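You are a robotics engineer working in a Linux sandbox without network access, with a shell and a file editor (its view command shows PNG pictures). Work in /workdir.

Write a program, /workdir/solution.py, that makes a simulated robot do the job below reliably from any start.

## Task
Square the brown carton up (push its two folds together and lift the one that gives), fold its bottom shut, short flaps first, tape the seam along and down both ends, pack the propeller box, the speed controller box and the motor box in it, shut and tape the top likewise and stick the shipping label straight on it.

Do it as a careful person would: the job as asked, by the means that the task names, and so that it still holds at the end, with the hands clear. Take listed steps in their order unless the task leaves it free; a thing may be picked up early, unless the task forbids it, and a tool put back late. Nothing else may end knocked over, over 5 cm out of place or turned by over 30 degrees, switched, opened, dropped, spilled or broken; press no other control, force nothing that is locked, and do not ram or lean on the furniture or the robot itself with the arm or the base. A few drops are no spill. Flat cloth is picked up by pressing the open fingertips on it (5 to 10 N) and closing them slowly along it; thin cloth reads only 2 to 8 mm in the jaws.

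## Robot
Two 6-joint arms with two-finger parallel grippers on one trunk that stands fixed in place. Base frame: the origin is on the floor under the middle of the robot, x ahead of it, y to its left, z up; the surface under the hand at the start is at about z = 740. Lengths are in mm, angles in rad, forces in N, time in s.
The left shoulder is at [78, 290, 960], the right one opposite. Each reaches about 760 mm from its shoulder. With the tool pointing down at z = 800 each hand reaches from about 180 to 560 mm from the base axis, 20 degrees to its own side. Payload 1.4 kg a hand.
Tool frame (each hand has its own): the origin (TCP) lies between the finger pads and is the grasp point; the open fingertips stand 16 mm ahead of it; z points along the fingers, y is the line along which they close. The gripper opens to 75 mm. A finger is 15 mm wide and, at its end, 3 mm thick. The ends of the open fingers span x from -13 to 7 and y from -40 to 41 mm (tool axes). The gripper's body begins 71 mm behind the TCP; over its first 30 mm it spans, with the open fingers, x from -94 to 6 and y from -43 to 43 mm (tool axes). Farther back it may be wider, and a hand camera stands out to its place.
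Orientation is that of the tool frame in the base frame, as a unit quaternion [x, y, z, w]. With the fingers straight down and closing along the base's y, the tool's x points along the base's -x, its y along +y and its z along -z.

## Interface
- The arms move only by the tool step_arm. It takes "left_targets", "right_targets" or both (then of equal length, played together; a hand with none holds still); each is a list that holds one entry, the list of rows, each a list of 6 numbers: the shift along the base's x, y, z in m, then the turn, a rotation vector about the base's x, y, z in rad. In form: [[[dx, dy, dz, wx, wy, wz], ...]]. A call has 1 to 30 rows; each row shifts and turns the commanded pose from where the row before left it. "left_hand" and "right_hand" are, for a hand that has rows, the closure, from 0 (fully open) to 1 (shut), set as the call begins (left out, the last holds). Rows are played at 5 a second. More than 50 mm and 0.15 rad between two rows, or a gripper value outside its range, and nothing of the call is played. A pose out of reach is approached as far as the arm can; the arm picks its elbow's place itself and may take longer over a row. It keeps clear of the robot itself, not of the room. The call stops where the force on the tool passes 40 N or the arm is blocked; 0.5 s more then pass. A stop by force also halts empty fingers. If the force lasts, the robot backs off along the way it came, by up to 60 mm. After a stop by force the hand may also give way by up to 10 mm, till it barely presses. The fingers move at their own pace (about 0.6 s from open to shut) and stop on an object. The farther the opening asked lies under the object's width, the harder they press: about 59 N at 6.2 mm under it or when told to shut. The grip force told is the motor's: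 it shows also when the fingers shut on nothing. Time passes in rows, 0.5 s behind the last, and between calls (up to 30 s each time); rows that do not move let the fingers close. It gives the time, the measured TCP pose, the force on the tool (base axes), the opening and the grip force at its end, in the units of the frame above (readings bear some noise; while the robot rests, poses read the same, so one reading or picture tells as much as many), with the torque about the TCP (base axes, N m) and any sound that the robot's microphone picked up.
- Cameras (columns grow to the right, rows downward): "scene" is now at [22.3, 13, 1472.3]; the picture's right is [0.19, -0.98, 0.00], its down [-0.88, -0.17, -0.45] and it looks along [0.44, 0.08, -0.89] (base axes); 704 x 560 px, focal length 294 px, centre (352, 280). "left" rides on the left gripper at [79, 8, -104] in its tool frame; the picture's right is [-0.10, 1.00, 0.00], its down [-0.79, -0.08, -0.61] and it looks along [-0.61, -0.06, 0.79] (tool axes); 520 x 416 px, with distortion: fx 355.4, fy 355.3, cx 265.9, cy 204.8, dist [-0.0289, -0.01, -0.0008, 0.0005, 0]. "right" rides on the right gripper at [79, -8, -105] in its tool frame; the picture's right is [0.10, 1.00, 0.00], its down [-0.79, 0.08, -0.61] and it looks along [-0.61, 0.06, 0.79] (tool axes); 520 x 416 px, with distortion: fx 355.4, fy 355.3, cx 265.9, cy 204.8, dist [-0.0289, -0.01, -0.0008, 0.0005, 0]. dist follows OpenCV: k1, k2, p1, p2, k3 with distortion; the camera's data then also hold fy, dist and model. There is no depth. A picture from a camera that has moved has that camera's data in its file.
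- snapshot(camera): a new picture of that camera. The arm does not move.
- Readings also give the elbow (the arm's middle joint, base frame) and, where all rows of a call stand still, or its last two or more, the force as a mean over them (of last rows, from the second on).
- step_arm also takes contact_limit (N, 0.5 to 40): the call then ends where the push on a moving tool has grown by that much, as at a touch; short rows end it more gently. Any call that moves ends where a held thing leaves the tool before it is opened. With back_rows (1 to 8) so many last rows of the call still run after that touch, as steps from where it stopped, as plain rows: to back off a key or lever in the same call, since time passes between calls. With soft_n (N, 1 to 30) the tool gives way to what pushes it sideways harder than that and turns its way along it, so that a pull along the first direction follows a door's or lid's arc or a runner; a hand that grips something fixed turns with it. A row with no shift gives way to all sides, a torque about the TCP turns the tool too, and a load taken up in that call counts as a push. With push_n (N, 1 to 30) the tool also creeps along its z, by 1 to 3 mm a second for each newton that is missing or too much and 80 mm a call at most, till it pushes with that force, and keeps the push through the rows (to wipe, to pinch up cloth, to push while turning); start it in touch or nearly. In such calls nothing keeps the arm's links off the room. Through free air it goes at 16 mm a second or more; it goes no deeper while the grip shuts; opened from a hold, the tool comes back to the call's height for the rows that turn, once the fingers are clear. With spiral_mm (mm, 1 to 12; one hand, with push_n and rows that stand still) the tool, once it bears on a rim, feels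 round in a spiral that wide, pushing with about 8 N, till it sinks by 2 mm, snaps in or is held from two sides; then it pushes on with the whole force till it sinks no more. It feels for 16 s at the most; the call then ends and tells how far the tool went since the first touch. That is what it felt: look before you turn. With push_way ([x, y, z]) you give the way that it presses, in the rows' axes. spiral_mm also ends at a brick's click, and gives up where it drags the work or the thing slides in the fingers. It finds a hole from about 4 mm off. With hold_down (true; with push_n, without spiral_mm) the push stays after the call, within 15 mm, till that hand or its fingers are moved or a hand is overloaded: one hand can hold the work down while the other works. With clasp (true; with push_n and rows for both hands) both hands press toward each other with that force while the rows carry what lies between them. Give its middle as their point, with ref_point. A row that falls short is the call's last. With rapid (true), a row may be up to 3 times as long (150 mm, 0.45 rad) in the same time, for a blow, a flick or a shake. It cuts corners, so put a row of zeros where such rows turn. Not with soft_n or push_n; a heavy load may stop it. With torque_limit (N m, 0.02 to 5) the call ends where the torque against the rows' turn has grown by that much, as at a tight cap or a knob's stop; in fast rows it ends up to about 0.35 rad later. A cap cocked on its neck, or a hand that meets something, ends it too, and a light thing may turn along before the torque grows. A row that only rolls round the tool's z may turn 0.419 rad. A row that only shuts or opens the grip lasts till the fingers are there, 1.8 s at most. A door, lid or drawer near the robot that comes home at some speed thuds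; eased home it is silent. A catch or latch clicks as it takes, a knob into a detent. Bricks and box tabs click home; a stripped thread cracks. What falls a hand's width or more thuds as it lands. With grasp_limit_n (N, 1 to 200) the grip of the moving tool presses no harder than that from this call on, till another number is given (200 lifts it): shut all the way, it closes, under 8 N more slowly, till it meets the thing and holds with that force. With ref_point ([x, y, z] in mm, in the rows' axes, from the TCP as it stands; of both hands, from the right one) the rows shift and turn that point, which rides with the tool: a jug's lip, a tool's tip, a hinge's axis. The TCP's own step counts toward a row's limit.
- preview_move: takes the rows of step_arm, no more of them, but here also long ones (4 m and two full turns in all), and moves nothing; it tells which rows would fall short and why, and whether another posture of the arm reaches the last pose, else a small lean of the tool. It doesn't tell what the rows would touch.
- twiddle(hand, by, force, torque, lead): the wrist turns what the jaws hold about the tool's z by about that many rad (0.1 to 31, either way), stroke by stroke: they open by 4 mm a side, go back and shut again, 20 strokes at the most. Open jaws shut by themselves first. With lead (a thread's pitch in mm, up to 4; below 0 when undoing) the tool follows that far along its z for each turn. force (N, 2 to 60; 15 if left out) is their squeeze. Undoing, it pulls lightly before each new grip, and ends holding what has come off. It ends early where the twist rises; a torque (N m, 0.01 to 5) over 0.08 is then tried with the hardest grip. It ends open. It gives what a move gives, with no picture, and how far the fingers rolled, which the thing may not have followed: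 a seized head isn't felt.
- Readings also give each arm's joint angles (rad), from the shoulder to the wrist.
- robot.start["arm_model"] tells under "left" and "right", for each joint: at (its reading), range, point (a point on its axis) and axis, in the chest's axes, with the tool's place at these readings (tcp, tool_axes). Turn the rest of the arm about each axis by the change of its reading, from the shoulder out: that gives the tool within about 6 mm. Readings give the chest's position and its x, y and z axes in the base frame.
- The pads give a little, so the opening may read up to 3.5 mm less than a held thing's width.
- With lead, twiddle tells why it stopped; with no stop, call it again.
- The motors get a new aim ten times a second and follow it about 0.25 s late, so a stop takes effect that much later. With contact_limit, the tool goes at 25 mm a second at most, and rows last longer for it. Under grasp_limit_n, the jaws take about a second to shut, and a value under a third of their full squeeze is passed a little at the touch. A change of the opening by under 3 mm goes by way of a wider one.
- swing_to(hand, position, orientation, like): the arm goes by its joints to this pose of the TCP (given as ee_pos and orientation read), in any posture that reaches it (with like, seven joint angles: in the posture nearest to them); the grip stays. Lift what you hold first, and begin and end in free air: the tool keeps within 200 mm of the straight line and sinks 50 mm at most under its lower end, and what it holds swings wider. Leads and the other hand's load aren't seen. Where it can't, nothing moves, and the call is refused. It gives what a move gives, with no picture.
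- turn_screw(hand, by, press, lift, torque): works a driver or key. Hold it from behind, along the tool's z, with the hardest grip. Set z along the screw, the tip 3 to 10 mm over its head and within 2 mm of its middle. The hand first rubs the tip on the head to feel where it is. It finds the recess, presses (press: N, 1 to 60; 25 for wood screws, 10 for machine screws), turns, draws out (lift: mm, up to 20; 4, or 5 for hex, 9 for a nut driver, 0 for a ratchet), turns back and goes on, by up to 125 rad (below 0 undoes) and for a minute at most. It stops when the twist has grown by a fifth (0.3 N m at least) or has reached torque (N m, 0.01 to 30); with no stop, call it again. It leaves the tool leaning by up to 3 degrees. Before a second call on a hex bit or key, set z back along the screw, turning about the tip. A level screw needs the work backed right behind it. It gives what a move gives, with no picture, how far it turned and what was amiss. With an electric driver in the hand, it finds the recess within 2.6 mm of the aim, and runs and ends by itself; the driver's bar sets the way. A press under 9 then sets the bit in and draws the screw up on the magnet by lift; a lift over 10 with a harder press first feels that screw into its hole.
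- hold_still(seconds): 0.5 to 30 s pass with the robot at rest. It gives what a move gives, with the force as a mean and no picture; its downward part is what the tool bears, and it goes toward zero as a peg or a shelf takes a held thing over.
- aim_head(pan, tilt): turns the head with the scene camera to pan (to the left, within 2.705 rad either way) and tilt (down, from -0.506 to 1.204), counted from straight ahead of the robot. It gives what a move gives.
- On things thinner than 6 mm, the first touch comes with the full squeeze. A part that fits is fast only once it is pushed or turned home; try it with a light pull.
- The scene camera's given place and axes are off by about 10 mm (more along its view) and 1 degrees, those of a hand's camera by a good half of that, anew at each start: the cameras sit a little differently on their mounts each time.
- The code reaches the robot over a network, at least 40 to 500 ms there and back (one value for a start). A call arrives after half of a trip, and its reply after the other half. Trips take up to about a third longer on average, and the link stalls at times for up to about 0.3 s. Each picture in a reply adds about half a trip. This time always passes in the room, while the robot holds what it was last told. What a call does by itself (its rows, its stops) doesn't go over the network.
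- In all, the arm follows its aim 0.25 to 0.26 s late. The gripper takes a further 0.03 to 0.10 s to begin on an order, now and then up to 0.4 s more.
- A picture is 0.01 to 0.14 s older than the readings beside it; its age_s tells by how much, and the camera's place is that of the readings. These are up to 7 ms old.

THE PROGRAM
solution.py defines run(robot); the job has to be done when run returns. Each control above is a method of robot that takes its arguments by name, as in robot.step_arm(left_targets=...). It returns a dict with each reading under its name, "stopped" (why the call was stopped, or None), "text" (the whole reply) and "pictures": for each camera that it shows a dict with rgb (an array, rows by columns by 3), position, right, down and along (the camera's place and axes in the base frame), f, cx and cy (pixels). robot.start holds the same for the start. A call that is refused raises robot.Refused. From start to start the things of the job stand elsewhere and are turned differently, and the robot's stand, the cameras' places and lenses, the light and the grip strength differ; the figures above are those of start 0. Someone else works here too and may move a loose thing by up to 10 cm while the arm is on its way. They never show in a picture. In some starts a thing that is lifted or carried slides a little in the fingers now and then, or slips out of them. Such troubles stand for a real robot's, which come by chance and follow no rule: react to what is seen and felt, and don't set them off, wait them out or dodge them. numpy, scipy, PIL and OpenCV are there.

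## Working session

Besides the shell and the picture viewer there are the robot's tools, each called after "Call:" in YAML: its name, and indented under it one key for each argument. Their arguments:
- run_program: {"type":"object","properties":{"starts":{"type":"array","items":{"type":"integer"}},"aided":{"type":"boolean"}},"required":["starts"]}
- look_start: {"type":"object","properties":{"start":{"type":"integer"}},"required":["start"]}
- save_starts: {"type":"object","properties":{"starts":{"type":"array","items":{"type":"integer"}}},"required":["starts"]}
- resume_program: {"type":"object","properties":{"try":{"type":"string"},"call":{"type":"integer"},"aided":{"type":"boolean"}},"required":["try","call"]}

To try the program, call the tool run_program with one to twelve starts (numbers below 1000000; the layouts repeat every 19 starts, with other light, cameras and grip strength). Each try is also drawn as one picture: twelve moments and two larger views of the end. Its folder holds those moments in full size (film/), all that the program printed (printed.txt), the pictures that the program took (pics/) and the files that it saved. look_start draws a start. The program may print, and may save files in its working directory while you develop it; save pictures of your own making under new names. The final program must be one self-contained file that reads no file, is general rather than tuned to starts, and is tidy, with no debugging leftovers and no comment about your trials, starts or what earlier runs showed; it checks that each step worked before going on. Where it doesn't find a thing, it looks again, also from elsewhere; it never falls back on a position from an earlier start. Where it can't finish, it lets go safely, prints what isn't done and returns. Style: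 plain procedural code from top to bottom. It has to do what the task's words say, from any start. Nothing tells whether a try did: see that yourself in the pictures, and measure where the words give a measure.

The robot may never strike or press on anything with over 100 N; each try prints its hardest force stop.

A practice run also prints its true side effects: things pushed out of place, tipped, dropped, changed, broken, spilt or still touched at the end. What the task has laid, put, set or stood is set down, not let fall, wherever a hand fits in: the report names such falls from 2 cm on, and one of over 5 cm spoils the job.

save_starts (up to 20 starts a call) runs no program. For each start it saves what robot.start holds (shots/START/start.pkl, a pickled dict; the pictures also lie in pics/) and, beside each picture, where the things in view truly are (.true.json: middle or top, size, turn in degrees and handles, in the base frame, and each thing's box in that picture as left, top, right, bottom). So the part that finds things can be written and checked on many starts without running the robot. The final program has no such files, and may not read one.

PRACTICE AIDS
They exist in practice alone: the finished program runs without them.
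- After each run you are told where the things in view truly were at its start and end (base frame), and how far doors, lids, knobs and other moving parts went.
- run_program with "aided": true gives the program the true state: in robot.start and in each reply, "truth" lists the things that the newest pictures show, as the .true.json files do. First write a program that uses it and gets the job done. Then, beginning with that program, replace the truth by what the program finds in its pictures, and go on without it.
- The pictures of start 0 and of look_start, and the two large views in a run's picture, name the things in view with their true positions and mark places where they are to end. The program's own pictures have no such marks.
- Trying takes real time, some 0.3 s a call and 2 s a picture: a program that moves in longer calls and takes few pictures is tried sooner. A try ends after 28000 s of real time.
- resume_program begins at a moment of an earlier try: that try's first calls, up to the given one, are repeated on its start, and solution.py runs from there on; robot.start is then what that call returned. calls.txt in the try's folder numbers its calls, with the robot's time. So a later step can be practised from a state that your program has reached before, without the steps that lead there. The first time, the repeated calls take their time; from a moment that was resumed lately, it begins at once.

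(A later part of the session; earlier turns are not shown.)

```bash
cd /workdir && cat src/j_carton.py
```

```text
# ------------------------------------------------------------------ moving the carton

# For a quarter turn the hands tilt the carton in the air, set its edge down and let it roll on.
LIFT, TILT_IN_AIR, LAST_TILT = 22, 60, 80
GRIP_OFFSET = {FLAT: (-12, 0, 18), INVERTED: (-25, 0, 10), LYING: (-22, 0, 18), UPRIGHT: (0, 0, 20)}


def work(*poses, **options):
    """Move the hands through poses that are given about the carton's place."""
    move(**options, **{hand: [placed(pose[hand], pose.get('place', world.carton.place)) for pose in poses]
                       for hand in HANDS if hand in poses[0]})


def approach(pose):
    """Travel to a pose close to the carton, and check that the carton is still there."""
    travel(**{hand: placed(pose[hand], world.carton.place) for hand in HANDS if hand in pose})
    make_sure_of_carton()


def hovering(pose, back, up=0):
    return {key: backed(value, back, up) if key in HANDS else value for key, value in pose.items()}


def lag(hand):
    """By how much a hand falls short of its goal, about the carton's place."""
    return Rz(-world.carton.place[2]) @ (world.arms[hand].goal.p - measured(hand).p)


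def is_lifted(carton, turn):
    """The carton is lifted to turn it, and when it stands as an open tube, which sliding would skew."""
    return turn or (carton.turns % 2 and carton.flaps[:4].max() < 60)


def rolling_shift(carton, tilt):
    """How far behind its place a tilted carton has to be to roll down into that place."""
    slabs, landing = carton_slabs(carton._replace(place=ZERO)), max(tilt, TILT_IN_AIR)
    shift = (slabs[:4, :, 2].mean() - TABLE) * (sin(landing) - 1) - slabs[..., 0].max() * cos(landing)
    return shift * min(tilt / TILT_IN_AIR, 1) * AHEAD


def sliding_goal(hand, carton, pitch, lean, out):
    """Shut fingertips against a fold of the flat carton, or against an end wall of the square one."""
    R = tool(0, pitch, SIDE[hand] * lean)
    if carton.wall < 60:
        reach = LENGTH / 2 + WIDTH / 2 * cos(carton.wall)
        height = TABLE + tip_depth(R, UP) + (hand == 'right') * WIDTH * sin(carton.wall - 2) * (carton.wall > 7)
    else:
        reach = LENGTH / 2 + CARD
        height = carton_slabs(carton)[:4, :, 2].mean() + (15 if carton.turns == UPRIGHT else 0)
    return Goal(height * UP - (reach + tip_depth(R, LEFT) + out) * SIDE[hand] * LEFT, R, TIP)


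def lifting_goal(hand, carton, pitch, lean, out, tilt):
    """Open fingertips against an end wall of the tilted carton."""
    walls = carton_slabs(carton._replace(place=ZERO, turns=carton.turns + tilt / 90))[:4]
    p = walls.mean((0, 1)) + Ry(tilt) @ GRIP_OFFSET[carton.turns] + rolling_shift(carton, tilt)
    R = tool(0, pitch - min(tilt, TILT_IN_AIR), SIDE[hand] * lean, SIDE[hand] * 90)
    return Goal(p - (LENGTH / 2 + CARD + out) * SIDE[hand] * LEFT, R, HEEL, 52.0)


def clasp_goal(hand, carton, style, tilt=0, out=0, up=0, squeeze=0, down=0):
    lifted, pitch, lean = style
    goal = lifting_goal(hand, carton, pitch, lean, out, tilt) if lifted else sliding_goal(hand, carton, pitch, lean, out)
    return shifted(goal, up * UP, force=squeeze * SIDE[hand] * LEFT - down * UP)


def standing_off(carton):
    return {'out': 12, 'up': 40} if carton.wall < 60 else {'out': 26, 'up': 15}


def carrying(carton, turn=0):
    """The job of taking the carton between both hands to a place, maybe with a quarter turn."""
    lift = LIFT * is_lifted(carton, turn)
    if turn:
        pitches, leans = (46, 52, 40, 58, 34, 64, 28, 70, 22, 78), [50]
    elif carton.wall < 60:   # fingertips that point the way they go dig into the table
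        pitches, leans = (0, 12) if carton.place[0] < 420 else (0, 12, 25, 40), (0, 15, -15)
    elif lift:
        pitches, leans = (30, 15, 45, 0, 60), [50]
    else:
        pitches, leans = (15, 30, 45, 0), (35, 50)
    styles = [(lift, pitch, lean) for lean in leans for pitch in pitches]
    stages = [(0, 0, 0), (1, turn * LAST_TILT, 0)] + [(share, turn * share * TILT_IN_AIR, lift)
                                                      for share in (1, 0.5, 0)[:2 + bool(lift)]]

    def poses(hand, style):
        return ([{hand: clasp_goal(hand, carton, style, tilt, up=up, squeeze=4), 'share': share}
                 for share, tilt, up in stages]
                + [{hand: clasp_goal(hand, carton, style, tilt, **standing_off(carton)), 'share': share}
                   for share, tilt, up in stages[:2]])
    body = [{'body': carton_body(carton._replace(turns=carton.turns + tilt / 90),
                                 rolling_shift(carton, tilt) + up * UP), 'share': share}
            for share, tilt, up in [(1, 90 * turn, 0), (1, turn * TILT_IN_AIR, 0)] + stages[3:]]
    return [{style: poses(hand, style) for style in styles} for hand in HANDS] + [{None: body}]


def turning(carton):
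    return carrying(carton, 1)


def plan_carry(job, places, turn=0):
    """The carton as it will stand at the best of some places for a job, and the ease of that place."""
    carton = world.carton
    after = carton._replace(turns=(carton.turns + turn) % 4)
    easy = job_ease(job(after), places) * (places[:, 0] > min(world.front, 285) + 45 + 35 * (after.turns % 2))
    if (easy > 0).any():
        easy[easy > 0] = np.minimum(easy[easy > 0], job_ease(carrying(carton, turn), places[easy > 0], carton.place) + 0.1)
    place, easy = choose(places, easy)
    return after._replace(place=place), easy


def clear_way(job, places, turn):
    """Choose where to take the carton and clear the way; gives it as it will stand, and the styles."""
    for _ in range(6):
        carton = world.carton
        after, easy = plan_carry(job, places, turn)
        if easy < 0.15:
            after, easy = plan_carry(carrying, TURNING_PLACES if turn else (places + carton.place) / 2, turn)
        if easy < 0.15:
            break
        styles, room = best_styles(carrying(carton, turn), after.place, carton.place)
        if not make_room(np.vstack([room, best_styles(job(after), after.place)[1]])):
            return after, styles
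        survey()
    raise Trouble('there is no place for the carton')


def catch_up():
    """Aim beyond by as much as the drag of the carton has held the hands back."""
    R, sideways = Rz(world.carton.place[2]), (lag('left') + lag('right'))[1] / 2
    short = {hand: R @ [lag(hand)[0], sideways, 0] for hand in HANDS}
    if 5 < max(norm(by) for by in short.values()) < 45:
        move(step=5, rest=2, **{hand: shifted(world.arms[hand].goal, short[hand]) for hand in HANDS})


def carry(job, places, turn=0):
    """Take the carton, with a quarter turn or none, to a place that is cleared for a job."""
    after, styles = clear_way(job, places, turn)
    carton, tilt = world.carton, turn * LAST_TILT

    def pose(share, *args, **options):
        both = {hand: clasp_goal(hand, carton, style, *args, **options) for hand, style in zip(HANDS, styles)}
        return {**both, 'place': carton.place + share * (after.place - carton.place)}

    # The fingertips bear lightly on the table beside the flat carton, lest they ride over it.
    lift, bearing = LIFT * is_lifted(carton, turn), 1.0 * (carton.wall < 7)
    squeeze = 5 if lift else 3 if carton.wall < 60 else 4.5
    approach(pose(0, **standing_off(carton)))
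    work(pose(0, out=10, up=6 * bearing), rest=2)
    settle(*HANDS, within=3)
    if bearing:
        work(pose(0, out=10, down=bearing), step=3, rest=2)
    work(pose(0, squeeze=1, down=bearing), step=4, rest=2)
    work(pose(0, squeeze=squeeze, down=bearing), rest=2)
    if abs(lag('left')[1] - lag('right')[1]) > 20:
        raise Trouble('the hands do not hold the carton')
    world.maybe = [after]
    held = {'up': lift, 'squeeze': squeeze, 'down': -0.5 if lift else bearing}
    work(*[pose(share, turn * share * TILT_IN_AIR, **held) for share in np.linspace(0, 1, 10)],
         step=10, turn=3.5, rest=2)
    world.carton, world.maybe = after, [carton]
    if lift:
        work(pose(1, turn * TILT_IN_AIR, squeeze=squeeze), step=5, rest=2)
    else:
        catch_up()
    if turn:
        work(*[pose(1, angle, squeeze=3, down=1) for angle in np.linspace(TILT_IN_AIR, tilt, 4)], step=5, rest=2)
    work(pose(1, tilt), pose(1, tilt, out=10, up=6 * bearing), step=5)
    work(pose(1, tilt, **standing_off(carton)))
    world.maybe = []
    park()
    world.maybe = [carton]
    survey()


def stands_well(job, places, moves):
    """Whether the carton is well enough placed for a job; less is asked after each move."""
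    easy = job_ease(job(world.carton), world.carton.place[None])[0]
    return easy > 0.8 or easy > max(0.1, plan_carry(job, places)[1] - 0.25 - 0.2 * moves)


def arrange(job, places):
    """Bring the carton to where a job can be done and clear the way; gives the styles to do it in."""
    moves = 0
    for _ in range(8):
        if stands_well(job, places, moves):
            styles, room = best_styles(job(world.carton), world.carton.place)
            if not make_room(room):
                return styles
            survey()
        elif moves < 4:
            carry(job, places)
            moves += 1
    raise Trouble('there is no place for the carton')


def turn_to(turns, job, places):
    """Roll the carton away from the robot by quarter turns, to end at a place for a job."""
    for _ in range(6):
        if world.carton.turns == turns:
            return
        aim = (job, places) if (world.carton.turns + 1) % 4 == turns else (turning, TURNING_PLACES)
        if plan_carry(*aim, 1)[1] < 0.5:
            arrange(turning, TURNING_PLACES)
        carry(*aim, 1)
    raise Trouble('the carton does not stand as it should')


# ------------------------------------------------------------------ squaring

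def fold_pose(carton, yaws, wall, push=0, down=(0, 0), out=0):
    """The left hand as a stop at the left fold, and the right one at the fold that rises."""
    left = np.array([0, LENGTH / 2 + WIDTH / 2 * cos(carton.wall), TABLE + CARD])
    right = left - (LENGTH + WIDTH * cos(wall)) * LEFT + WIDTH * sin(wall) * UP
    force = push * unit(left - right)
    return {'left': Goal(left + (4 + out) * LEFT - CARD * UP, tool(yaws[0], 0, -48), np.array([-3.0, 3, 16]),
                         0.0, -force[1] * LEFT - down[0] * UP),
            'right': Goal(right - out * LEFT, tool(yaws[1], 0, 45), np.array([-3.0, 6, 16]),
                          6.0, force - down[1] * UP),
            'body': carton_body(carton._replace(wall=wall), (left + right) / 2 * LEFT)}


def squaring(carton):
    def poses(key, yaw):
        way = [fold_pose(carton, (yaw, yaw), wall, push, (4, 0)) for wall, push in ((2, 10), (60, 6), (110, 5))]
        way.append(hovering(fold_pose(carton, (yaw, yaw), 2, out=8), 0, 25))
        way.append(hovering(way[0], 60) if key == 'left' else fold_pose(carton, (yaw, yaw), 135, down=(0, 5)))
        return [{key: pose[key]} for pose in way]
    offset = WIDTH / 2 * cos(carton.wall) * LEFT
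    return ([{yaw: poses(key, yaw) for yaw in yaws}
             for key, yaws in (('left', (15, 0, 28, 42)), ('right', (0, -12, -22)), ('body', (0,)))]
            + [{style: [{**pose, 'offset': offset} for pose in poses] for style, poses in part.items()}
               for part in carrying(carton._replace(wall=90.0))])


def square_up():
    """Push the folds together, lift the right one and bend it well past square, as it springs back."""
    if world.carton.wall > 78:
        return
    yaws = arrange(squaring, SQUARING_PLACES)
    carton = world.carton

    def pose(*args, **options):
        return fold_pose(carton, yaws, *args, **options)

    def shape(wall):
        shift = WIDTH / 2 * (cos(carton.wall) - cos(wall)) * LEFT
        return carton._replace(place=carton.place + Rz(carton.place[2]) @ shift, wall=wall)

    def press(walls, forces):
        work(*[{'right': pose(wall, down=(0, force))['right'], 'place': carton.place}
               for wall, force in zip(walls, forces)], rest=2)

    flat = carton.wall < 7
    wall = 2 if flat else carton.wall
    approach(hovering(pose(wall, out=8), 0, 25))
    work(pose(wall, out=8), step=5, rest=2)
    settle(*HANDS)
    work(pose(wall, 2, (1, flat)), step=3, rest=3)
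    work(pose(wall, 7, (4, 2 * flat)), rest=2)
    world.maybe = [shape(wall) for wall in range(15, 100, 15)]
    if flat:
        for push in range(8, 21, 2):
            work(pose(9, push, (4, 0)), step=4, rest=3)
            if lag('right')[2] < 8 or abs(lag('left')[1] - lag('right')[1]) > 20:
                break
    for wall, push in ((14, 12), (20, 9), (30, 7), (45, 6.5), (60, 6), (75, 5.5), (90, 5), (110, 5)):
        if wall > carton.wall:
            if abs(lag('left')[1] - lag('right')[1]) > 30 or abs(lag('right')[2]) > 25:
                raise Trouble('a hand has slipped off its fold')
            work(pose(wall, push, (4, 0)), step=6, rest=2)

    work(pose(114, 1, (2, 6)), step=8)
    work({'left': pose(114)['left']}, {'left': backed(pose(114)['left'], 60)})
    world.carton, world.maybe = shape(114), []
    park(left=5)
    world.maybe = [shape(wall) for wall in (60, 75, 90)]
    press(range(120, 139, 6), (6, 5.5, 5, 4.5))
    wait(2)   # a crease sets the better the longer it is held
    press(range(130, 76, -9), (3.5, 4, 4, 4, 3, 3))
    press([80], [0])
    move(right=backed(world.arms['right'].goal, 15, 15))
    world.carton = shape(88)
    survey()
    if world.carton.wall <= 78:
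        raise Trouble('the carton has sprung back')


# ------------------------------------------------------------------ folding the flaps

def upper_flaps(carton):
    """Which flaps are the upper ones: the two short ones by hand, and the near and the far long one."""
    if carton.turns == INVERTED:
        return {'left': 3, 'right': 1}, (0, 2)
    return {'left': 7, 'right': 5}, (6, 4)


def on_flap(carton, index, angle, radius):
    """The middle of a flap, so far from its hinge, and the direction in which it shuts."""
    flap = carton_slabs(with_flaps(carton, [index], angle)._replace(place=ZERO))[4 + index]
    return (flap[0] + flap[5]) / 2 + radius * unit(flap[2] - flap[0]), unit(flap[0] - flap[1])


def short_flap_goal(hand, carton, pitch, angle, push=1, out=0):
    p, shutting = on_flap(carton, upper_flaps(carton)[0][hand], angle, 59)
    R = tool(0, pitch, SIDE[hand] * 31, SIDE[hand] * 90)
    return Goal(p - (CARD / 2 + tip_depth(R, shutting) + out) * shutting, R, TIP, 0.0,
                push * np.interp(angle, (0, 18, 110, 138), (0.5, 5, 5, 3)) * shutting)


def short_folding(carton):
    def pose(pitch, angle, **options):
        return {hand: short_flap_goal(hand, carton, pitch, angle, **options) for hand in HANDS}
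    return [{pitch: [pose(pitch, 138), pose(pitch, 80), pose(pitch, 0), pose(pitch, 0, push=0, out=25),
                     {'body': carton_body(carton)}] for pitch in (4, -6)}]


def fold_short_flaps():
    """Push both short flaps in at once, well past shut."""
    pitch = arrange(short_folding, FOLDING_PLACES)[0]
    carton, flaps = world.carton, list(upper_flaps(world.carton)[0].values())

    def pose(angle, **options):
        return {hand: short_flap_goal(hand, carton, pitch, angle, **options) for hand in HANDS}

    approach(pose(0, push=0, out=25))
    work(pose(0, push=0, out=10), rest=2)
    settle(*HANDS, within=3)
    world.maybe = [with_flaps(carton, flaps, angle) for angle in (0, 40, 80)]
    for angles in np.array_split(np.arange(-2, 139, 10), 3):
        work(*[pose(angle) for angle in angles], step=6, rest=2)
    wait(9)
    behind = max(norm(lag(hand)) for hand in HANDS)
    work(*[pose(angle, push=0) for angle in range(126, 65, -12)])
    work(pose(66, push=0, out=25))
    if behind > 20:
        raise Trouble('a short flap has not given way')
    world.carton, world.maybe = with_flaps(carton, flaps, 86), [carton]
    survey()
    if world.carton.flaps[flaps].min() <= 62:
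        raise Trouble('the short flaps do not stay down')


def pinch_pose(carton, index, angle, down=0, jaws=0.0):
    """The left fingers, which come along a long flap from its end and lean with it."""
    p = on_flap(carton, index, angle, 50)[0]
    return {'left': Goal(p + 85 * LEFT, tool(0, angle * np.sign(p[0]), -74, -90), ZERO, jaws, -down * UP)}


def standing_flaps(carton):
    """The long flaps that are not yet bent far enough for one hand to press both down."""
    return [index for index in upper_flaps(carton)[1] if carton.flaps[index] < 31]


def long_folding(carton):
    poses = [{'body': carton_body(carton)}]
    for index in standing_flaps(carton):
        poses += [pinch_pose(carton, index, 72, 9), pinch_pose(carton, index, 0, 9),
                  hovering(pinch_pose(carton, index, 0, jaws=34.0), 65),
                  hovering(pinch_pose(carton, index, 44, jaws=24.0), 65)]
    return [{None: poses}]


def bend_long_flaps():
    """Pinch each long flap and bend it in."""
    for index in standing_flaps(world.carton):
        arrange(long_folding, FOLDING_PLACES)
        carton, first = world.carton, max(world.carton.flaps[index], 0)

        def pose(*args, **options):
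            return pinch_pose(carton, index, *args, **options)

        approach(hovering(pose(first, jaws=34.0), 65))
        work(pose(first, jaws=34.0), rest=2)
        grip('left', 0.0)
        world.maybe = [with_flaps(carton, [index], 39)]
        work(pose(first, 9))
        for angles in np.split(np.linspace(first, 72, 10)[1:], 3):
            work(*[pose(angle, 9) for angle in angles], turn=2.3)
            if norm(lag('left')) > 18:
                raise Trouble('a long flap does not give way')
        wait(4)
        work(pose(62, 6), pose(52, 3), pose(44, 1), turn=3.5)
        grip('left', 24.0)
        work(hovering(pose(44, jaws=24.0), 65))
        world.carton, world.maybe = world.maybe[0], [carton]
        survey()
        if index in standing_flaps(world.carton):
            raise Trouble('a long flap does not stay bent')
```

```bash
cd /workdir && cat src/k_taping.py
```

```text
# ------------------------------------------------------------------ taping

TAPING_GRASP = gun_grasp(15, 180)
GUN_UPRIGHT = np.array([[0, 0, -1], [0, -1, 0], [-1, 0, 0.0]])


def top_of(carton):
    return carton_slabs(carton)[:4, :, 2].max() + CARD / 2


def roller_goal(carton, along, height, tilt, push=0, down=0):
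    """The gun's roller so far along the seam and over the top, with its handle tilted ahead."""
    held = holding('tape gun', TAPING_GRASP)
    return held._replace(p=np.array([0, along, top_of(carton) + height]), R=Rx(-tilt) @ GUN_UPRIGHT @ held.R,
                         point=(GUN_ROLLER + GUN_HEIGHT * UP - held.p) @ held.R, force=push * LEFT - down * UP)


def straddle_goal(carton, angle, down=0, push=0):
    """The left fingers, one on each long flap, as those stand at an angle."""
    height = top_of(carton) + 7.5 * sin(42) + 55 * cos(angle) + CARD / 2 * (sin(angle) - 1)
    jaws = min(2 * (71.8 - 55 * sin(angle) + CARD / 2 * cos(angle)), 75)
    return Goal(np.array([0, 65, height]), tool(0, 0, -42, -90), TIP, jaws, push * LEFT - down * UP)


def steady_goal(carton, down=0, push=0):
    """The left fingers on the far edge of the top, out of the gun's way."""
    return Goal(np.array([58, 60, top_of(carton)]), tool(-140, 50), HEEL, 0.0, push * LEFT - down * UP)


def taping(carton):
    def pose(left, *roller):
        return {'left': left, 'right': roller_goal(carton, *roller)}
    first, second = straddle_goal(carton, 90, 11.5), steady_goal(carton, 11)
    return [{None: [pose(second, 117, -45, 56, -5.5), pose(first, -117, -45, -25, 5.5),
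                    pose(second, 150, -30, 45), pose(second, 117, -45, 32, -4),
                    pose(backed(straddle_goal(carton, 36), 0, 50), -145, 30, -15),
                    pose(first, -135, -45, -25), pose(first, -40, 10, 0, 1, 7),
                    pose(backed(second, 0, 40), -40, 10, 0, 1, 7), pose(second, 30, 10, 20, 1, 7),
                    pose(second, 88, 10, 50, 0, 7), {'body': carton_body(carton)}]}]


def ready_gun():
    """Lay the gun where it is out of the way and can be taken up for taping."""
    seek('tape gun')
    place = world.places['tape gun']
    if grasp_ease('tape gun', 'right', TAPING_GRASP, place[None])[0] < 0.5:
        if not put_aside('tape gun', carton_body(world.carton) + [*world.carton.place[:2], 0, 100]):
            raise Trouble('the tape gun cannot be taken up')
        seek('tape gun')


def roll(*stops, **options):
    work(*[{'right': roller_goal(world.carton, *stop)} for stop in stops], **options)


def hold(*goals, **options):
    work(*[{'left': goal} for goal in goals], **options)


def check_roller(stretch):
    """The roller has kept to its track, and tape has been heard to come off the roll on this stretch."""
    if 'rip' in world.heard:
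        world.taped.add(stretch)
    if norm(lag('right')) > 16:
        raise Trouble('the roller has left its track on the ' + stretch)
    if stretch not in world.taped:
        raise Trouble('the tape does not stick to the ' + stretch)
    world.heard = []


def hold_flaps_down():
    """Press both long flaps shut with the left fingers, while the gun waits at the right end."""
    carton = world.carton
    flaps = list(upper_flaps(carton)[1])
    first = max(carton.flaps[flaps].min(), 36)
    approach({'left': backed(straddle_goal(carton, first), 0, 50), 'right': roller_goal(carton, -145, 30, -15)})
    hold(backed(straddle_goal(carton, first), 0, 3), rest=2)
    world.maybe = [with_flaps(carton, flaps, 90)]
    for angle in (45, 55, 65, 75, 90):
        if angle > first or angle == 90:
            hold(straddle_goal(carton, angle, 11.5 * sin(angle)), step=6, rest=2)
            if norm(lag('left')) > 30:
                raise Trouble('a finger has missed its flap')
    if abs(lag('left')[2]) > 10:
        raise Trouble('the long flaps do not lie shut')


def tape_right_end():
    carton = world.carton
    roll((-135, -45, -25), step=12, rest=3)
    settle('right')
    roll((-118, -45, -25), step=5)
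    world.heard = []
    work(*[{'left': straddle_goal(carton, 90, 11.5, push), 'right': roller_goal(carton, -117, -45, -25, press)}
           for push, press in ((0, 2), (-2.5, 5.5))], rest=3)
    roll((-117, -6, -25, 5.5), step=5, rest=2)
    check_roller('right end')
    work({'left': straddle_goal(carton, 90, 11.5), 'right': roller_goal(carton, -117, -6, -25, 1)})


def tape_along_seam():
    """Start the tape on the top, where it then holds the flaps; move the left hand aside and roll on."""
    carton = world.carton
    roll((-119, 8, -22), (-116, 24, -18), (-93, 22, -12), step=4, rest=2)
    settle('right')
    if lag('right')[1] > 6:
        raise Trouble('the roller does not get onto the top')
    roll((-93, 11, -12), (-93, 10, -12, 0.5, 2), (-93, 10, -12, 1, 7), step=4, rest=3)
    roll((-70, 10, -5, 1, 7), (-40, 10, 0, 1, 7), step=5, rest=2)
    check_roller('seam')

    hold(straddle_goal(carton, 90), rest=2)
    hold(backed(straddle_goal(carton, 90), 30, 25), step=6)
    world.carton, world.maybe = world.maybe[0], [carton]
    travel(left=placed(backed(steady_goal(carton), 0, 40), carton.place))
    hold(backed(steady_goal(carton), 0, 1), step=8, rest=2)
    hold(steady_goal(carton, 11), rest=2)
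    roll((-10, 10, 8, 1, 7), (30, 10, 20, 1, 7), (60, 10, 35, 1, 7), (88, 10, 50, 0, 7), step=5, turn=3, rest=2)
    check_roller('seam')


def tape_left_end():
    """Roll down the end, and tilt the gun back until its blade cuts the tape."""
    carton = world.carton
    world.arms['right'].trim = np.zeros(6)
    roll((92, 10, 52, 0, 1), (112, 14, 55), (123, 6, 56), (121, -10, 56), step=4, rest=2)
    settle('right')
    world.heard = []
    work(*[{'left': steady_goal(carton, 11, push), 'right': roller_goal(carton, 117, -10, 56, press, 0.5)}
           for push, press in ((0, -2), (2.5, -5.5))], rest=3)
    roll((117, -45, 56, -5.5, 0.5), step=4, rest=2)
    check_roller('left end')
    for tilt in (48, 40, 32, 26):
        if 'snap' not in world.heard:
            roll((117, -45, tilt, -4), turn=2.3, rest=2)
    work({'left': steady_goal(carton, 11), 'right': roller_goal(carton, 121, -45, 38)})
    roll((150, -30, 45), (150, 50, 40), step=8)
    hold(steady_goal(carton), backed(steady_goal(carton), 20, 40), step=8)


def check_tape(view):
    """All along the seam, the top has to be of a deeper colour than on both sides of it."""
    carton = world.carton

    def colour(xs, ys):
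        uv = project(view, at_place(grid(xs, ys, [top_of(carton)]), carton.place)).astype(np.float32)
        red, _, blue = cv2.remap(view.image, uv[None], None, cv2.INTER_LINEAR)[0].mean(0)
        return red / blue

    for along in range(-98, 98, 14):
        ys = np.arange(along, along + 14)
        if colour(np.arange(-14, 15), ys) < 1.35 * colour(np.r_[-60:-34, 34:60], ys):
            raise Trouble('the tape does not cover the whole seam')


def tape_seam():
    bend_long_flaps()
    ready_gun()
    arrange(taping, TAPING_PLACES)
    seek('tape gun')
    pick('tape gun', 'right', TAPING_GRASP)
    hold_flaps_down()
    tape_right_end()
    tape_along_seam()
    tape_left_end()
    park(left=5)
    put('tape gun', 'right', *world.arms['right'].taken)
    check_tape(survey())
    world.taped = set()


# ------------------------------------------------------------------ packing

# For each box, in the order of packing: its middle across and along the carton, how far ahead of
# it and how deep the fingertips hold it, and the hand's pitch and lean. The hand with its camera
# is nearly as long as the carton and the wrist has to clear the far flap, which leaves little choice.
STOWAGE = {'propeller box': (40, 0, 10, 14, 5, 19),
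           'speed controller box': (-18, -50, 20, 12, -13, -2),
           'motor box': (-21, 30, -13, 12, 3, -5)}


def stowing_grasp(name, yaw):
    ahead, depth, pitch = STOWAGE[name][2:5]
    return box_grasp(name, yaw, pitch, ahead, depth)


def stow_goal(name, way_round, height=0):
    """A box in the hand, so high over its place in the carton."""
    across, along, _, _, _, lean = STOWAGE[name]
    held = holding(name, stowing_grasp(name, 0))
    R = Ry(-lean) @ Rz(90 * way_round)
    floor = TABLE + 2 * CARD + BOXES[name][1] / 2 * abs(sin(lean))
    p = [across, way_round * along, floor] + R @ (held.p - TABLE * UP)
    p[0] -= across * min(height / 160, 1)
    return held._replace(p=p + height * UP, R=R @ held.R)


def packing(carton):
    """The stowage may be turned end for end, until the first box is in."""
    ways_round = [world.way_round] if world.packed else [-1, 1]
    walls = carton_slabs(carton._replace(place=ZERO))
    return [{way_round: [{'right': stow_goal(name, way_round, height), 'walls': walls}
                         for name in STOWAGE if name not in world.packed for height in (0, 180)]
             for way_round in ways_round}, {None: [{'body': carton_body(carton)}]}]


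def lies_in_carton(name, view):
    """Whether a view down into the carton shows a box's colour there."""
    inside = silhouette(view, [carton_slabs(world.carton)[:4].reshape(-1, 3)])
    seen = cv2.erode((shows(view, BOX_COLOURS[name]) & inside).astype(np.uint8), np.ones((3, 3))).sum()
    world.quality = seen / inside.sum()
    return seen > 0.002 * inside.sum()


def pack_box(name):
    world.way_round = way_round = arrange(packing, PACKING_PLACES)[0]
    grasps = [stowing_grasp(name, yaw) for yaw in box_yaws(name)]

    def eases(places):
        return np.array([grasp_ease(name, 'right', grasp, places) for grasp in grasps])

    seek(name)
    if eases(world.places[name][None]).max() < 0.25:
        spots = spots_for(name)
        if not relocate(name, spots, np.clip(eases(spots).max(0) - 0.35, 0, 0.8)):
            raise Trouble('the %s is out of reach' % name)
        seek(name)
    pick(name, 'right', grasps[eases(world.places[name][None]).argmax()])

    jaws = BOXES[name][1] + 8
    approach({'right': stow_goal(name, way_round, 180)})
    settle('right', within=3)
    check_hold('right')
    work(*[{'right': stow_goal(name, way_round, height)} for height in (160, 40)], step=12)
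    let_go('right', placed(stow_goal(name, way_round), world.carton.place), jaws)
    world.packed = world.packed + [name]
    work(*[{'right': stow_goal(name, way_round, height)._replace(jaws=jaws, cargo=NOTHING)}
           for height in (40, 160, 180)], step=15, rest=3)
    if not lies_in_carton(name, take('right')):
        world.packed = world.packed[:-1]
        raise Trouble('the %s is not in the carton' % name)
    survey()


def pack():
    if world.carton.place[1] > PACKING_PLACES[:, 1].max() + 15:
        carry(packing, PACKING_PLACES)
    for name in STOWAGE:
        if name not in world.packed:
            pack_box(name)


# ------------------------------------------------------------------ labelling

def label_goal(style, height=2, jaws=0.0):
    """The fingers at the label's near end, in a frame that lies at that end and runs along it."""
    yaw, pitch, roll = style
    return Goal(np.array([16.0, 0, height]), tool(yaw, pitch, 0, roll), TIP, jaws)


def with_label(goal):
    spheres = np.array([[ahead, 0, 0] for ahead in (25, 60)]) @ goal.R + TIP
    return goal._replace(cargo=Cargo('label', 0.0, 0.0, ZERO, np.c_[spheres, [30, 30]]))


def peeling(style):
    """Up to the label, round its end, and up and back with it; about the feeder's place."""
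    goal = shifted(label_goal(style, jaws=30.0), LABEL_END)
    return [shifted(goal, [-45, 0, 50]), shifted(goal, [-34, 0, 0]), goal] + [
        shifted(goal, by, jaws=0.0) for by in ([-4, 0, 13], [-14, 0, 38], [-29, 0, 68], [-45, 0, 105])]


def label_place(hand, side):
    """Where the label's near end is to lie: lengthwise on the top, beside the seam."""
    return np.array([side * 31, -SIDE[hand] * 50, SIDE[hand] * 90])


def laying_pose(carton, style, height=6):
    hand, grasp, side, _ = style
    goal = label_goal(grasp, top_of(carton) + height)
    return {hand: placed(with_label(goal) if height > 20 else goal, label_place(hand, side))}


def pressing_pose(carton, style, along, across=0, height=0, down=0):
    hand, _, side, (yaw, pitch) = style
    R = tool(yaw, pitch)
    goal = Goal(np.array([along, across, top_of(carton) + tip_depth(R, UP) + height]), R, TIP, 0.0, -down * UP)
    return {OTHER[hand]: placed(goal, label_place(hand, side))}


def label_grasps():
    """The few best ways to take the label off the feeder, or the way in which it is held."""
    if world.label_grasp:
        return [world.label_grasp]
    grasps = [(hand, (yaw, pitch, roll)) for hand in HANDS for yaw in (0, -25, 25) for pitch in (60, 48)
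              for roll in (90, -90)]
    eases = [ease([{hand: goal} for goal in peeling(grasp)], world.places['label feeder'][None],
                  obstacles('label feeder', 'carton'))[0] for hand, grasp in grasps]
    scores = [min(easy, 1) - abs(grasp[0]) / 100 - (60 - grasp[1]) / 50
              for easy, (hand, grasp) in zip(eases, grasps)]
    return [grasps[i] for i in np.argsort(scores)[::-1][:3] if scores[i] > max(scores) - 0.35]


def labelling(carton):
    styles = [(hand, grasp, side, press) for hand, grasp in label_grasps() for side in (1, -1)
              for press in ((150, 25), (-150, 25), (-100, 25), (100, 25))]
    return [{style: [{**laying_pose(carton, style), **pressing_pose(carton, style, 76, down=5)},
                     laying_pose(carton, style, 80), pressing_pose(carton, style, 10, height=40),
                     hovering(laying_pose(carton, style), 70)] for style in styles},
            {None: [{'body': carton_body(carton)}]}]


def white_share(view, solid):
    marks = whiteness(view)[silhouette(view, [solid])]
    return (marks > 0).sum() / max((marks != 0).sum(), 1)


def take_label():
    """Pinch the label where it stands out from the feeder, and peel it off."""
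    seek('label feeder')
    hand, grasp = arrange(labelling, TAPING_PLACES)[0][:2]
    seek('label feeder')
    place = world.places['label feeder']
    way = [placed(goal, place) for goal in peeling(grasp)]
    travel(**{hand: way[0]})
    seen = find(take('scene'), 'label feeder', place, least=0.15)
    if seen is not None and norm(seen[:2] - place[:2]) > 25:
        raise Trouble('the feeder has been moved')
    move(rest=2, **{hand: way[1]})
    settle(hand)
    move(step=8, rest=3, **{hand: way[2]})
    grip(hand, 0.0)
    move(step=5, **{hand: way[3:-1] + [with_label(way[-1])]})
    world.label_grasp = hand, grasp
    if white_share(survey(), at_place(LABEL, place)) > 0.5:
        world.label_grasp = None
        move(**{hand: world.arms[hand].goal._replace(jaws=30.0, cargo=NOTHING)})
        raise Trouble('the label is still on the feeder')


def lay_label():
    """Lower the label onto the top, pin its far end with the other hand, and let go of it."""
    carton = world.carton
    world.label_style = style = best_styles(labelling(carton), carton.place)[0][0]
    hand = style[0]
    approach(laying_pose(carton, style, 80))
    work(laying_pose(carton, style, 40), rest=2)
    settle(hand)
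    work(laying_pose(carton, style), step=5, rest=2)
    travel(**{OTHER[hand]: placed(pressing_pose(carton, style, 76, height=40)[OTHER[hand]], carton.place)})
    work(pressing_pose(carton, style, 76), step=8, rest=2)
    work(pressing_pose(carton, style, 76, down=5), rest=3)
    goal = world.arms[hand].goal._replace(jaws=15.0, cargo=NOTHING)
    back = Rz(carton.place[2]) @ (-SIDE[hand] * LEFT)
    move(rest=3, **{hand: shifted(goal, 6 * UP)})
    move(step=5, **{hand: [shifted(goal, 6 * UP + 25 * back), shifted(goal, 40 * UP + 60 * back)]})
    work(pressing_pose(carton, style, 76), pressing_pose(carton, style, 76, height=40))
    survey()


def label_on_carton(view):
    """Where the label's near end lies on the carton's top, and how it is turned there."""
    carton, (hand, _, side, _) = world.carton, world.label_style
    shape = block((0, 100), (-30, 30), [top_of(carton)])

    def laid(place):
        return at_place(at_place(shape, place), carton.place)
    score = scorer(view, whiteness(view), laid(label_place(hand, side)), 50)
    place = climb(lambda place: score([laid(place)]), label_place(hand, side), (8, 8, 6))[0]
    if white_share(view, laid(place)) < 0.7:
        raise Trouble('the label does not lie on the top')
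    return place


def press_label():
    """Press the label down in its middle and at its corners, and check that it lies straight."""
    carton, style = world.carton, world.label_style
    approach(pressing_pose(carton, style, 45, height=40))
    for along, across in ((45, 0), (88, -18), (88, 18), (12, -18), (12, 18)):
        work(*[pressing_pose(carton, style, along, across, height, down)
               for height, down in ((12, 0), (0, 0), (0, 5), (0, 5), (0, 5), (0, 0), (12, 0))], step=8)
    work(pressing_pose(carton, style, 12, 18, 50))
    if abs(wrap(label_on_carton(survey())[2], 90)) > 8:
        raise Trouble('the label is not straight')
```

```bash
cd /workdir && cat src/f_finding.py src/g_looking.py; cat dev/b.sh dev/overlay.py dev/x2.py dev/at.py
```

```text
# ------------------------------------------------------------------ finding the things

def looks_of(name):
    """A thing's colour, its parts of that colour, its white parts, and how it may be turned."""
    if name in BOXES:
        length, width, height = BOXES[name]
        xs, ys, top = (-length / 2, length / 2), (-width / 2, width / 2), TABLE + height
        parts = [block(xs, (-0.1 * width, ys[1]), [top]), block(xs, ys, (top - height / 4, top))]
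        parts += [block([x], ys, (TABLE, top)) for x in xs]
        stripe = block(xs, (-0.43 * width, -0.1 * width), [top])
        return BOX_COLOURS[name], parts, [stripe], range(-180, 180, 15)
    if name == 'tape gun':
        hub = disc((39, 9), 36, [GUN_HEIGHT + 24])
        handle = block((-152, -22), (-26.5, -6.5), (GUN_HEIGHT - 14, GUN_HEIGHT + 15))
        return 'red', [hub, handle], [], range(-180, 180, 12)
    if name == 'label feeder':
        return 'slate', [FEEDER], [LABEL], range(-75, 76, 15)
    return 'drawn', DRAWINGS, [], range(-40, 41, 8)


def brown_things(without):
    """The things of the carton's colour, as boxes."""
    solids = list(carton_slabs(world.carton)) if world.carton and without != 'carton' else []
    for name, parts in (('tape gun', GUN_SOLIDS[1:] + GUN_HEIGHT * UP), ('leaflet', np.array(DRAWINGS))):
        if name in world.places and name != without:
            solids += list(at_place(parts, world.places[name]))
    return solids


def without_print(view, layer):
    size = 5 if view.camera == 'scene' else 9
    return cv2.morphologyEx(layer, cv2.MORPH_CLOSE, np.ones((size, size)))


def whiteness(view):
    """Evidence for white paper, which is brighter than the table around it."""
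    level = (np.clip(view.image.max(2), 0, 2) * 127).astype(np.uint8)
    around = cv2.medianBlur(level, 61 if view.camera == 'scene' else 181) / 127
    white = without_print(view, view.image.min(2)) > 1.08 * around
    return np.where(view.hidden | view.glare, 0, np.where(white, 1, -1)).astype(np.float32)


def find(view, name, near=None, least=0.35):
    """Where a thing is in a view, or None if it is not seen well enough."""
    colour, parts, whites, yaws = looks_of(name)
    marks = evidence(view, colour, brown_things(name) if colour == 'drawn' else (),
                     carton_slabs(world.carton) if world.carton else ())
    if name in BOXES:
        marks = without_print(view, marks)
    white = whiteness(view) if whites else 0 * marks

    def laid(place):
        return [at_place(part, place) for part in parts], [at_place(part, place) for part in whites]

    def fit(starts, reach, steps):
        around = np.vstack([at_place(np.vstack(parts), place) for place in starts])
        coloured, blank = scorer(view, marks, around, reach), scorer(view, white, around, reach)

        def score(place):
            solids, holes = laid(place)
            return coloured(solids, holes) + (0.5 * blank(holes) if whites else 0)
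        return [climb(score, start, steps, 4) for start in sorted(starts, key=score)[-4:]]

    anchors = [part.mean(0) for part in parts]
    fits = [] if near is None else fit([near], 60, (12, 12, 6))
    for patches in zip(*[blobs(view, marks, anchor[2], 4 if name == 'leaflet' else 2) for anchor in anchors]):
        fits += fit([np.r_[middle - (Rz(yaw) @ anchor)[:2], yaw]
                     for middle, anchor in zip(patches, anchors) for yaw in yaws], 30, (6, 6, 6))
    if not fits:
        return None
    place, score = fit([max(fits, key=lambda found: found[1])[0]], 12, (2, 2, 1))[0]
    solids, holes = laid(place)
    size = scorer(view, np.ones_like(marks), np.vstack(solids), 12)
    area = size(solids, holes) + 0.25 * size(holes)
    world.quality = score / max(area, 1)
    return np.r_[place[:2], wrap(place[2])] if score > max(least * area, 30) else None


def shift_carton(view, marks, belief):
    """The carton moved, with its shape as believed, to where it best fits a view; and its score."""
    shape = carton_slabs(belief._replace(place=ZERO))
    starts = [belief.place]
    for middle in blobs(view, marks, shape[..., 2].mean(), 1):
        starts += [np.r_[middle, belief.place[2] + turn] for turn in range(-45, 46, 15)]
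    patch = scorer(view, marks, np.vstack([at_place(shape, start) for start in starts]), 60, 300)

    def score(place):
        return patch(at_place(shape, place)) - 0.1 * norm(place - belief.place)
    fits = [climb(score, start, (12, 12, 6), 4) for start in (belief.place, max(starts, key=score))]
    place, best = max(fits, key=lambda found: found[1])
    return belief._replace(place=place), best


def find_carton(view, beliefs):
    """The carton's place and shape in a view, from the shapes that it may have; or None."""
    marks = evidence(view, 'card', brown_things('carton'))
    belief = max((shift_carton(view, marks, belief) for belief in beliefs), key=lambda found: found[1])[0]
    spread = np.r_[30, 30, 15, 10 if belief.wall > 4 else 0.3, np.where(np.abs(belief.flaps - 45) < 38, 10, 2)]
    patch = scorer(view, marks, carton_slabs(belief), 40)

    def shaped(x):
        x = x * spread
        return Carton(belief.place + x[:3], belief.turns, belief.wall + x[3], belief.flaps + x[4:])

    x, score = climb(lambda x: patch(carton_slabs(shaped(x))) - 4 * x @ x, np.zeros(12),
                     [0.15] * 3 + [1] * 9, 3)
    for reach in (4, 2):
        edges = card_edges(view, carton_slabs(shaped(x)), reach)
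        x = least_squares(lambda x: np.r_[x, 0.7 * softened(edge_misses(edges, carton_slabs(shaped(x))))],
                          x, max_nfev=8).x
    area = silhouette(view, carton_slabs(shaped(x))).sum()
    world.quality = score / max(area, 1), len(edges.uv), edges.sought
    return shaped(x) if score > 0.4 * area and len(edges.uv) > 15 else None


# ------------------------------------------------------------------ looking

def lookouts(target):
    """Views of the table from the head, with the arms drawn aside, and then from the hands."""
    for left, right in ((5, 30), (12, 80), (-8, 10), (35, 55)):
        park(left=left, right=right)
        yield take('scene')
    for hand in HANDS:
        if not world.arms[hand].goal.cargo.name:
            for goal in spread_views(hand, target, 3):
                travel(rest=4, **{hand: goal})
                yield take(hand)
            park()


def seek(name):
    """Look for a thing until it is found."""
    near = world.places.get(name)
    for view in lookouts(np.r_[(400, -100) if near is None else near[:2], TABLE]):
        place = find(view, name, near)
        if place is not None:
            world.places[name] = place
            return
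    raise Trouble('the %s is not to be seen' % name)


def has_moved(place, before, period=360):
    return norm(place[:2] - before[:2]) > 12 or abs(wrap(place[2] - before[2], period)) > 8


def survey():
    """Find the carton afresh, and with it the other things that are in view; gives that view."""
    for view in lookouts(np.r_[world.carton.place[:2], TABLE + 60]):
        carton = find_carton(view, [world.carton] + world.maybe)
        if carton:
            break
    else:
        raise Trouble('the carton is not to be seen')
    world.carton, world.maybe = carton, []
    for name in loose_things() + ['label feeder']:
        place = find(view, name, world.places[name])
        if place is not None and has_moved(place, world.places[name], 90):
            world.places[name] = place
    return view


def make_sure_of_carton():
    """Check, with the hands close by, that the carton is still where it was seen."""
    view = take('scene')
    carton = shift_carton(view, evidence(view, 'card', brown_things('carton')), world.carton)[0]
    if has_moved(carton.place, world.carton.place):
        world.carton = carton
        raise Trouble('the carton has moved')


def take_stock():
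    """Find all the things, and learn from the flat carton how the arms and cameras are off."""
    world.reply = world.robot.aim_head(pan=-0.3, tilt=1.08)
    world.carton = None
    seek('tape gun')
    world.carton = Carton(np.array([400.0, -200.0, 0.0]), FLAT, 2.0, np.zeros(8))
    for view in lookouts(np.r_[world.carton.place[:2], TABLE]):
        carton = find_carton(view, [world.carton])
        if carton and view.camera == 'scene':
            world.carton = world.carton._replace(place=carton.place)
            break
    else:
        raise Trouble('the carton is not to be seen')
    for name in ('leaflet', 'label feeder', *BOXES):
        seek(name)

    views = [view]
    for hand in HANDS:
        for goal in spread_views(hand, np.r_[world.carton.place[:2], TABLE], 12):
            travel(rest=4, **{hand: goal})
            views.append(take(hand))
        park()
    make_sure_of_carton()
    errors, misses = fit_errors(views)
    if np.median(np.concatenate(misses)) > 0.8:
        raise Trouble('the views of the carton do not agree')
    world.head_errors = errors['scene']
    for hand in HANDS:
        world.arms[hand].errors = errors[hand]
        adopt(hand)

    world.carton = world.carton._replace(place=world.carton.place + errors['carton'])
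    for name in list(world.places):
        seek(name)

    # The table is trusted to reach as far to the front as the things do, and well past the gun.
    corners = obstacles('leaflet')[len(FIXTURES):].reshape(-1, 3)
    world.front, world.right = max(corners[:, 0].min(), 190), min(world.places['tape gun'][1] - 290, -750)
#!/bin/bash
# b.sh STOP [extra.py] : dev build that stops before step STOP
echo "STOP = ${1:-99}" > /tmp/stop.py; /workdir/dev/build.sh /tmp/stop.py dev/x2.py $2

# ================================================================== DEV OVERLAY
import pickle, os, traceback, time as _time, copy, sys
np.set_printoptions(precision=1, suppress=True, linewidth=200)
_out = open('out.txt', 'w')
def log(*a): _out.write(' '.join(map(str, a)) + '\n'); _out.flush()
dev = SimpleNamespace(n=0, truth={}, seen={}, log=[], views=0, dry=False)
class Recorder:
    def __init__(s, robot): s.robot = robot; s.start = robot.start; s.Refused = robot.Refused
    def __getattr__(s, name):
        def call(**kw):
            r = getattr(s.robot, name)(**kw); dev.n += 1
            if name == 'snapshot': dev.seen = {t['name']: t for t in r.get('truth', [])}; dev.truth.update(dev.seen)
            if r.get('heard'): log('      HEARD', r['heard'])
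            for l in r.get('text', '').split('\n'):
                if 'out of reach' in l or 'leant' in l or l.startswith('stopped'): log('      !!', l.replace('out of reach, approached as far as the arm can', '')[:160])
            dev.log.append((dev.n, name, kw, {k: v for k, v in r.items() if k != 'pictures'}, {h: (a.sent.copy(), a.wanted.copy(), a.drift.copy(), a.trim.copy(), a.goal.cargo.name) for h, a in world.arms.items()}))
            return r
        return call
def plain(x):
    if isinstance(x, tuple) and hasattr(x, '_fields'): return {'_t': type(x).__name__, **{k: plain(v) for k, v in x._asdict().items()}}
    if isinstance(x, SimpleNamespace): return {'_t': 'SimpleNamespace', **{k: plain(v) for k, v in vars(x).items() if k not in ('robot',)}}
    if isinstance(x, dict): return {k: plain(v) for k, v in x.items() if k not in ('pictures',)}
    if isinstance(x, list): return [plain(v) for v in x]
    if isinstance(x, tuple): return tuple(plain(v) for v in x)
    return x
def unplain(x):
    if isinstance(x, list): return [unplain(v) for v in x]
    if isinstance(x, tuple): return tuple(unplain(v) for v in x)
    if isinstance(x, dict):
        d = {k: unplain(v) for k, v in x.items() if k != '_t'}
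        return globals()[x['_t']](**d) if '_t' in x else d
    return x
_take = take
def take(camera):
    v = _take(camera); os.makedirs('views', exist_ok=True); dev.views += 1; v.n = dev.n
    if not dev.dry:
        d = {k: x for k, x in vars(v).items() if k in ('camera', 'read_p', 'read_R', 'f', 'centre', 'dist', 'arms', 'q', 'load', 'p', 'R', 'n')}
        pickle.dump({'view': d, 'png': cv2.imencode('.png', v.rgb)[1], 'truth': dev.seen, 'world': plain(world)}, open('views/%04d_%s.pkl' % (dev.n, camera), 'wb'))
    return v
def felt(h):
    a = world.arms[h]; q = readings(h); links = chain(h, q)
    t = STIFFNESS * (a.sent - q - a.trim - (FRICTION + LOAD_FRICTION * np.abs(joint_load(h, q, a.goal))) * a.drift) - outer_torques(links, a.goal._replace(force=ZERO))
    A = np.array([torques(links, links[0] + links[1] @ a.goal.point, e) for e in np.eye(3)]).T; w = 1 / np.array([.3, 1.2, 1.2, .2, .2, .2])
    return np.linalg.lstsq(A * w[:, None], t * w, rcond=None)[0]
_play = play
def play(paths, goals, rest):
    try: _play(paths, goals, rest)
    finally:
        f = sys._getframe(1)
        while f.f_code.co_name in ('move', 'run', 'travel', 'grip', '<lambda>') and f.f_back: f = f.f_back
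        for h in paths:
            g, m = goals[h], measured(h)
            log('%4d %4.0f %s' % (dev.n, world.reply['time'], f.f_code.co_name[:12]), h[0], g.p.round(0), 'e', m.p - g.p, rotvec(m.R @ g.R.T) / DEG, 'F', felt(h), 'w%.0f' % opening(h))
def dump(): pickle.dump(dev.log, open('log.pkl', 'wb'))
def true_place(name):
    t = dev.truth.get({'tape gun': 'red tape gun', 'leaflet': 'carton leaflet'}.get(name, name))
    if not t: return None
    p = np.array([*t['centre'][:2], t['yaw']], float)
    if name in ('label feeder', 'leaflet'): p[2] = wrap(p[2] + 90)
    if name == 'leaflet': p[:2] -= (Rz(p[2]) @ [96.5, 0, 0])[:2]
    return p
WALLS = ('front', 'right', 'back', 'left')
PARTS = [w + ' wall' for w in WALLS] + [w + ' ' + e + ' flap' for e in ('bottom', 'top') for w in WALLS]
def true_carton(truth, guess):
    idx, cs, wall, flaps, known = [], [], guess.wall, np.array(guess.flaps, float), np.zeros(8, bool)
    for i, n in enumerate(PARTS):
        t = truth.get('brown carton' + (' ' + n if i else ''))
        if t:
            idx.append(i); cs.append(t['centre'])
            if i > 3: flaps[i - 4] = t['now']; known[i - 4] = True
            elif i: wall = 180 - t['now'] if i == 2 else t['now']
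    if len(idx) < 2: return None, known, 0
    c = guess._replace(wall=wall, flaps=flaps); s = carton_slabs(c._replace(place=np.zeros(3))).mean(1)[idx]
    r = least_squares(lambda x: (at_place(s, x) - cs).ravel(), np.array(guess.place, float))
    return c._replace(place=r.x), known, np.abs(r.fun).max()


def fmt(c): return 'T%d %s wall %.0f flaps %s' % (c.turns, np.round(c.place, 1), c.wall, np.round(c.flaps).astype(int))
def print(*a): log('PRINT', *a)
_survey = survey
def survey():
    v = _survey(); log('%4d    SEEN' % dev.n, fmt(world.carton), 'q', np.array(world.quality))
    if dev.dry: return v
    c, known, res = true_carton(dev.truth_carton, world.carton)
    if c: log('        TRUE', fmt(c), 'known', ''.join('01'[int(k)] for k in known), 'res %.1f' % res, 'err', world.carton.place - c.place)
    return v
_take2 = take
def take(camera):
    v = _take2(camera)
    if camera == 'scene': dev.truth_carton = dev.seen
    return v
_find = find
def find(view, name, near=None, least=0.35):
    p = _find(view, name, near, least); t = true_place(name) if {'tape gun': 'red tape gun', 'leaflet': 'carton leaflet'}.get(name, name) in dev.seen else None
    if not dev.dry and (sys._getframe(1).f_code.co_name != 'survey' or p is None or (t is not None and has_moved(p, t, 90))):
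        log('%4d    FIND' % dev.n, view.camera, name, p, 'q %.2f' % np.ravel(world.quality)[0], 'err', None if p is None or t is None else np.r_[(p - t)[:2], wrap(p[2] - t[2])])
    return p
def traced(name):
    f = globals()[name]
    def g(*a, **k):
        log('%4d  >> %s' % (dev.n, name), *[x.__name__ if callable(x) else x for x in a if isinstance(x, (str, int, float)) or callable(x) or (isinstance(x, np.ndarray) and x.shape == (3,))])
        r = f(*a, **k)
        if r is not None: log('      << %s' % name, r)
        return r
    globals()[name] = g
for _n in ('arrange', 'carry', 'pick', 'put', 'relocate', 'put_aside', 'withdraw', 'hold_flaps_down'): traced(_n)
_lic = lies_in_carton
def lies_in_carton(name, view):
    r = _lic(name, view); log('      CHECK in carton', name, r, '%.4f' % world.quality); return r
_ws = white_share
def white_share(view, solid):
    r = _ws(view, solid); log('      CHECK white %.2f' % r); return r
_loc = label_on_carton
def label_on_carton(view):
    r = _loc(view); log('      CHECK label', r, [(n, t['centre'], t['yaw']) for n, t in dev.seen.items() if 'label' in n and 'feeder' not in n], world.carton.place); return r
_job_ease = job_ease
def job_ease(job, places, start=None):
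    e = _job_ease(job, places, start); log('      ease max %.2f at %s, n>0.7: %d of %d' % (e.max(), places[e.argmax()], (e > .7).sum(), len(e))); return e
_print = print
class Abort(BaseException): pass
def print(*a):
    _print(*a); dev.troubles = getattr(dev, 'troubles', 0) + 1
    if dev.troubles > globals().get('MAX_TROUBLES', 5) or world.reply['time'] > 2300: raise Abort()
def checkpoint(k):
    if dev.dry: return
    world.reply = world.robot.hold_still(seconds=0.5); os.makedirs('ckpt', exist_ok=True)
    pickle.dump({'world': plain(world), 'k': k, 'truth': dev.truth}, open('ckpt/%02d_%04d_%.1f.pkl' % (k, dev.n, world.reply['time']), 'wb'))
    log('CHECKPOINT step %d call %d' % (k, dev.n))
def restore(path, robot):
    d = pickle.load(open(path, 'rb')); vars(world).update(vars(unplain(d['world']))); world.robot = robot; dev.truth = d['truth']; dev.n = int(os.path.basename(path).split('_')[1])
    log('RESUMED', path); return d['k']
def run(robot):
    import glob
    robot = Recorder(robot); world.arms = {}; first = 0
    try:
        if dev.dry: first = restore(dev.dry, robot)
        elif robot.start['time'] > 1:
            def miss(p): r = pickle.load(open(p, 'rb'))['world']['reply']; return sum(np.abs(np.array(r[h + '_joint angles']) - robot.start[h + '_joint angles']).sum() for h in HANDS) + abs(r['time'] - robot.start['time']) / 100
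            paths = [p for p in glob.glob('/workdir/runs/*/ckpt/*.pkl') if abs(float(p[:-4].split('_')[-1]) - robot.start['time']) < 3]
            first = restore(min(sorted(paths)[::-1], key=miss), robot)
        else: dev.truth = {t['name']: t for t in robot.start.get('truth', [])}; start(robot)
        for k, (name, step) in list(enumerate(STEPS))[first:]:
            if k > first: checkpoint(k)
            if k >= STOP: break
            log('STEP', k, name, 'cpu %.0f' % _time.process_time())
            if not attempt(name, step): log('GAVE UP', name); withdraw(); break
        else: withdraw(); log('ALL DONE')
    except Abort: log('ABORTED')
    except Exception: log(traceback.format_exc())
    log('END time %.0f calls %d cpu %.0f' % (world.reply['time'], dev.n, _time.process_time()))
    if not dev.dry: dump()
"""state at a call of a run: world from the last view before it, joints from the log"""
exec(open('/workdir/dev/off.py').read()); exec(open('/workdir/dev/emap.py').read()); exec(open('/workdir/dev/ck.py').read())
_logs={}
def at(run,n):
    L=_logs.setdefault(run,None) or {e[0]:e for e in pickle.load(open('/workdir/runs/%s/log.pkl'%run,'rb'))}; _logs[run]=L
    p=[p for p in views(run) if int(os.path.basename(p)[:4])<=n][-1]; d=pickle.load(open(p,'rb')); vars(world).update(vars(unplain(d['world']))); world.reply=L[n][3]; return L[n]
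def near(run,n,h,k=4,carton=None,cargo=NOTHING):
    e=at(run,n); q=readings(h); S=arm_spheres(h,q,opening(h),cargo); o=[]
    so=[(nm,solids_of(nm,p)) for nm,p in world.places.items()]+[('fix%d'%i,f[None]) for i,f in enumerate(FIXTURES)]+[('table',TABLE_TOP)]+[('slab%d'%i,s[None]) for i,s in enumerate(carton_slabs(carton or world.carton))]
    for nm,s in so:
        g=gaps(S[4:-3],s); o.append((round(g.min()),nm,int(g.argmin())+4))
    print(run,n,h,'q',q.round(2).tolist(),'margin %.2f'%joint_margin(q),sorted(o)[:k+3],'self %.0f'%sphere_gap(S[:-20],S[-6:]))
```

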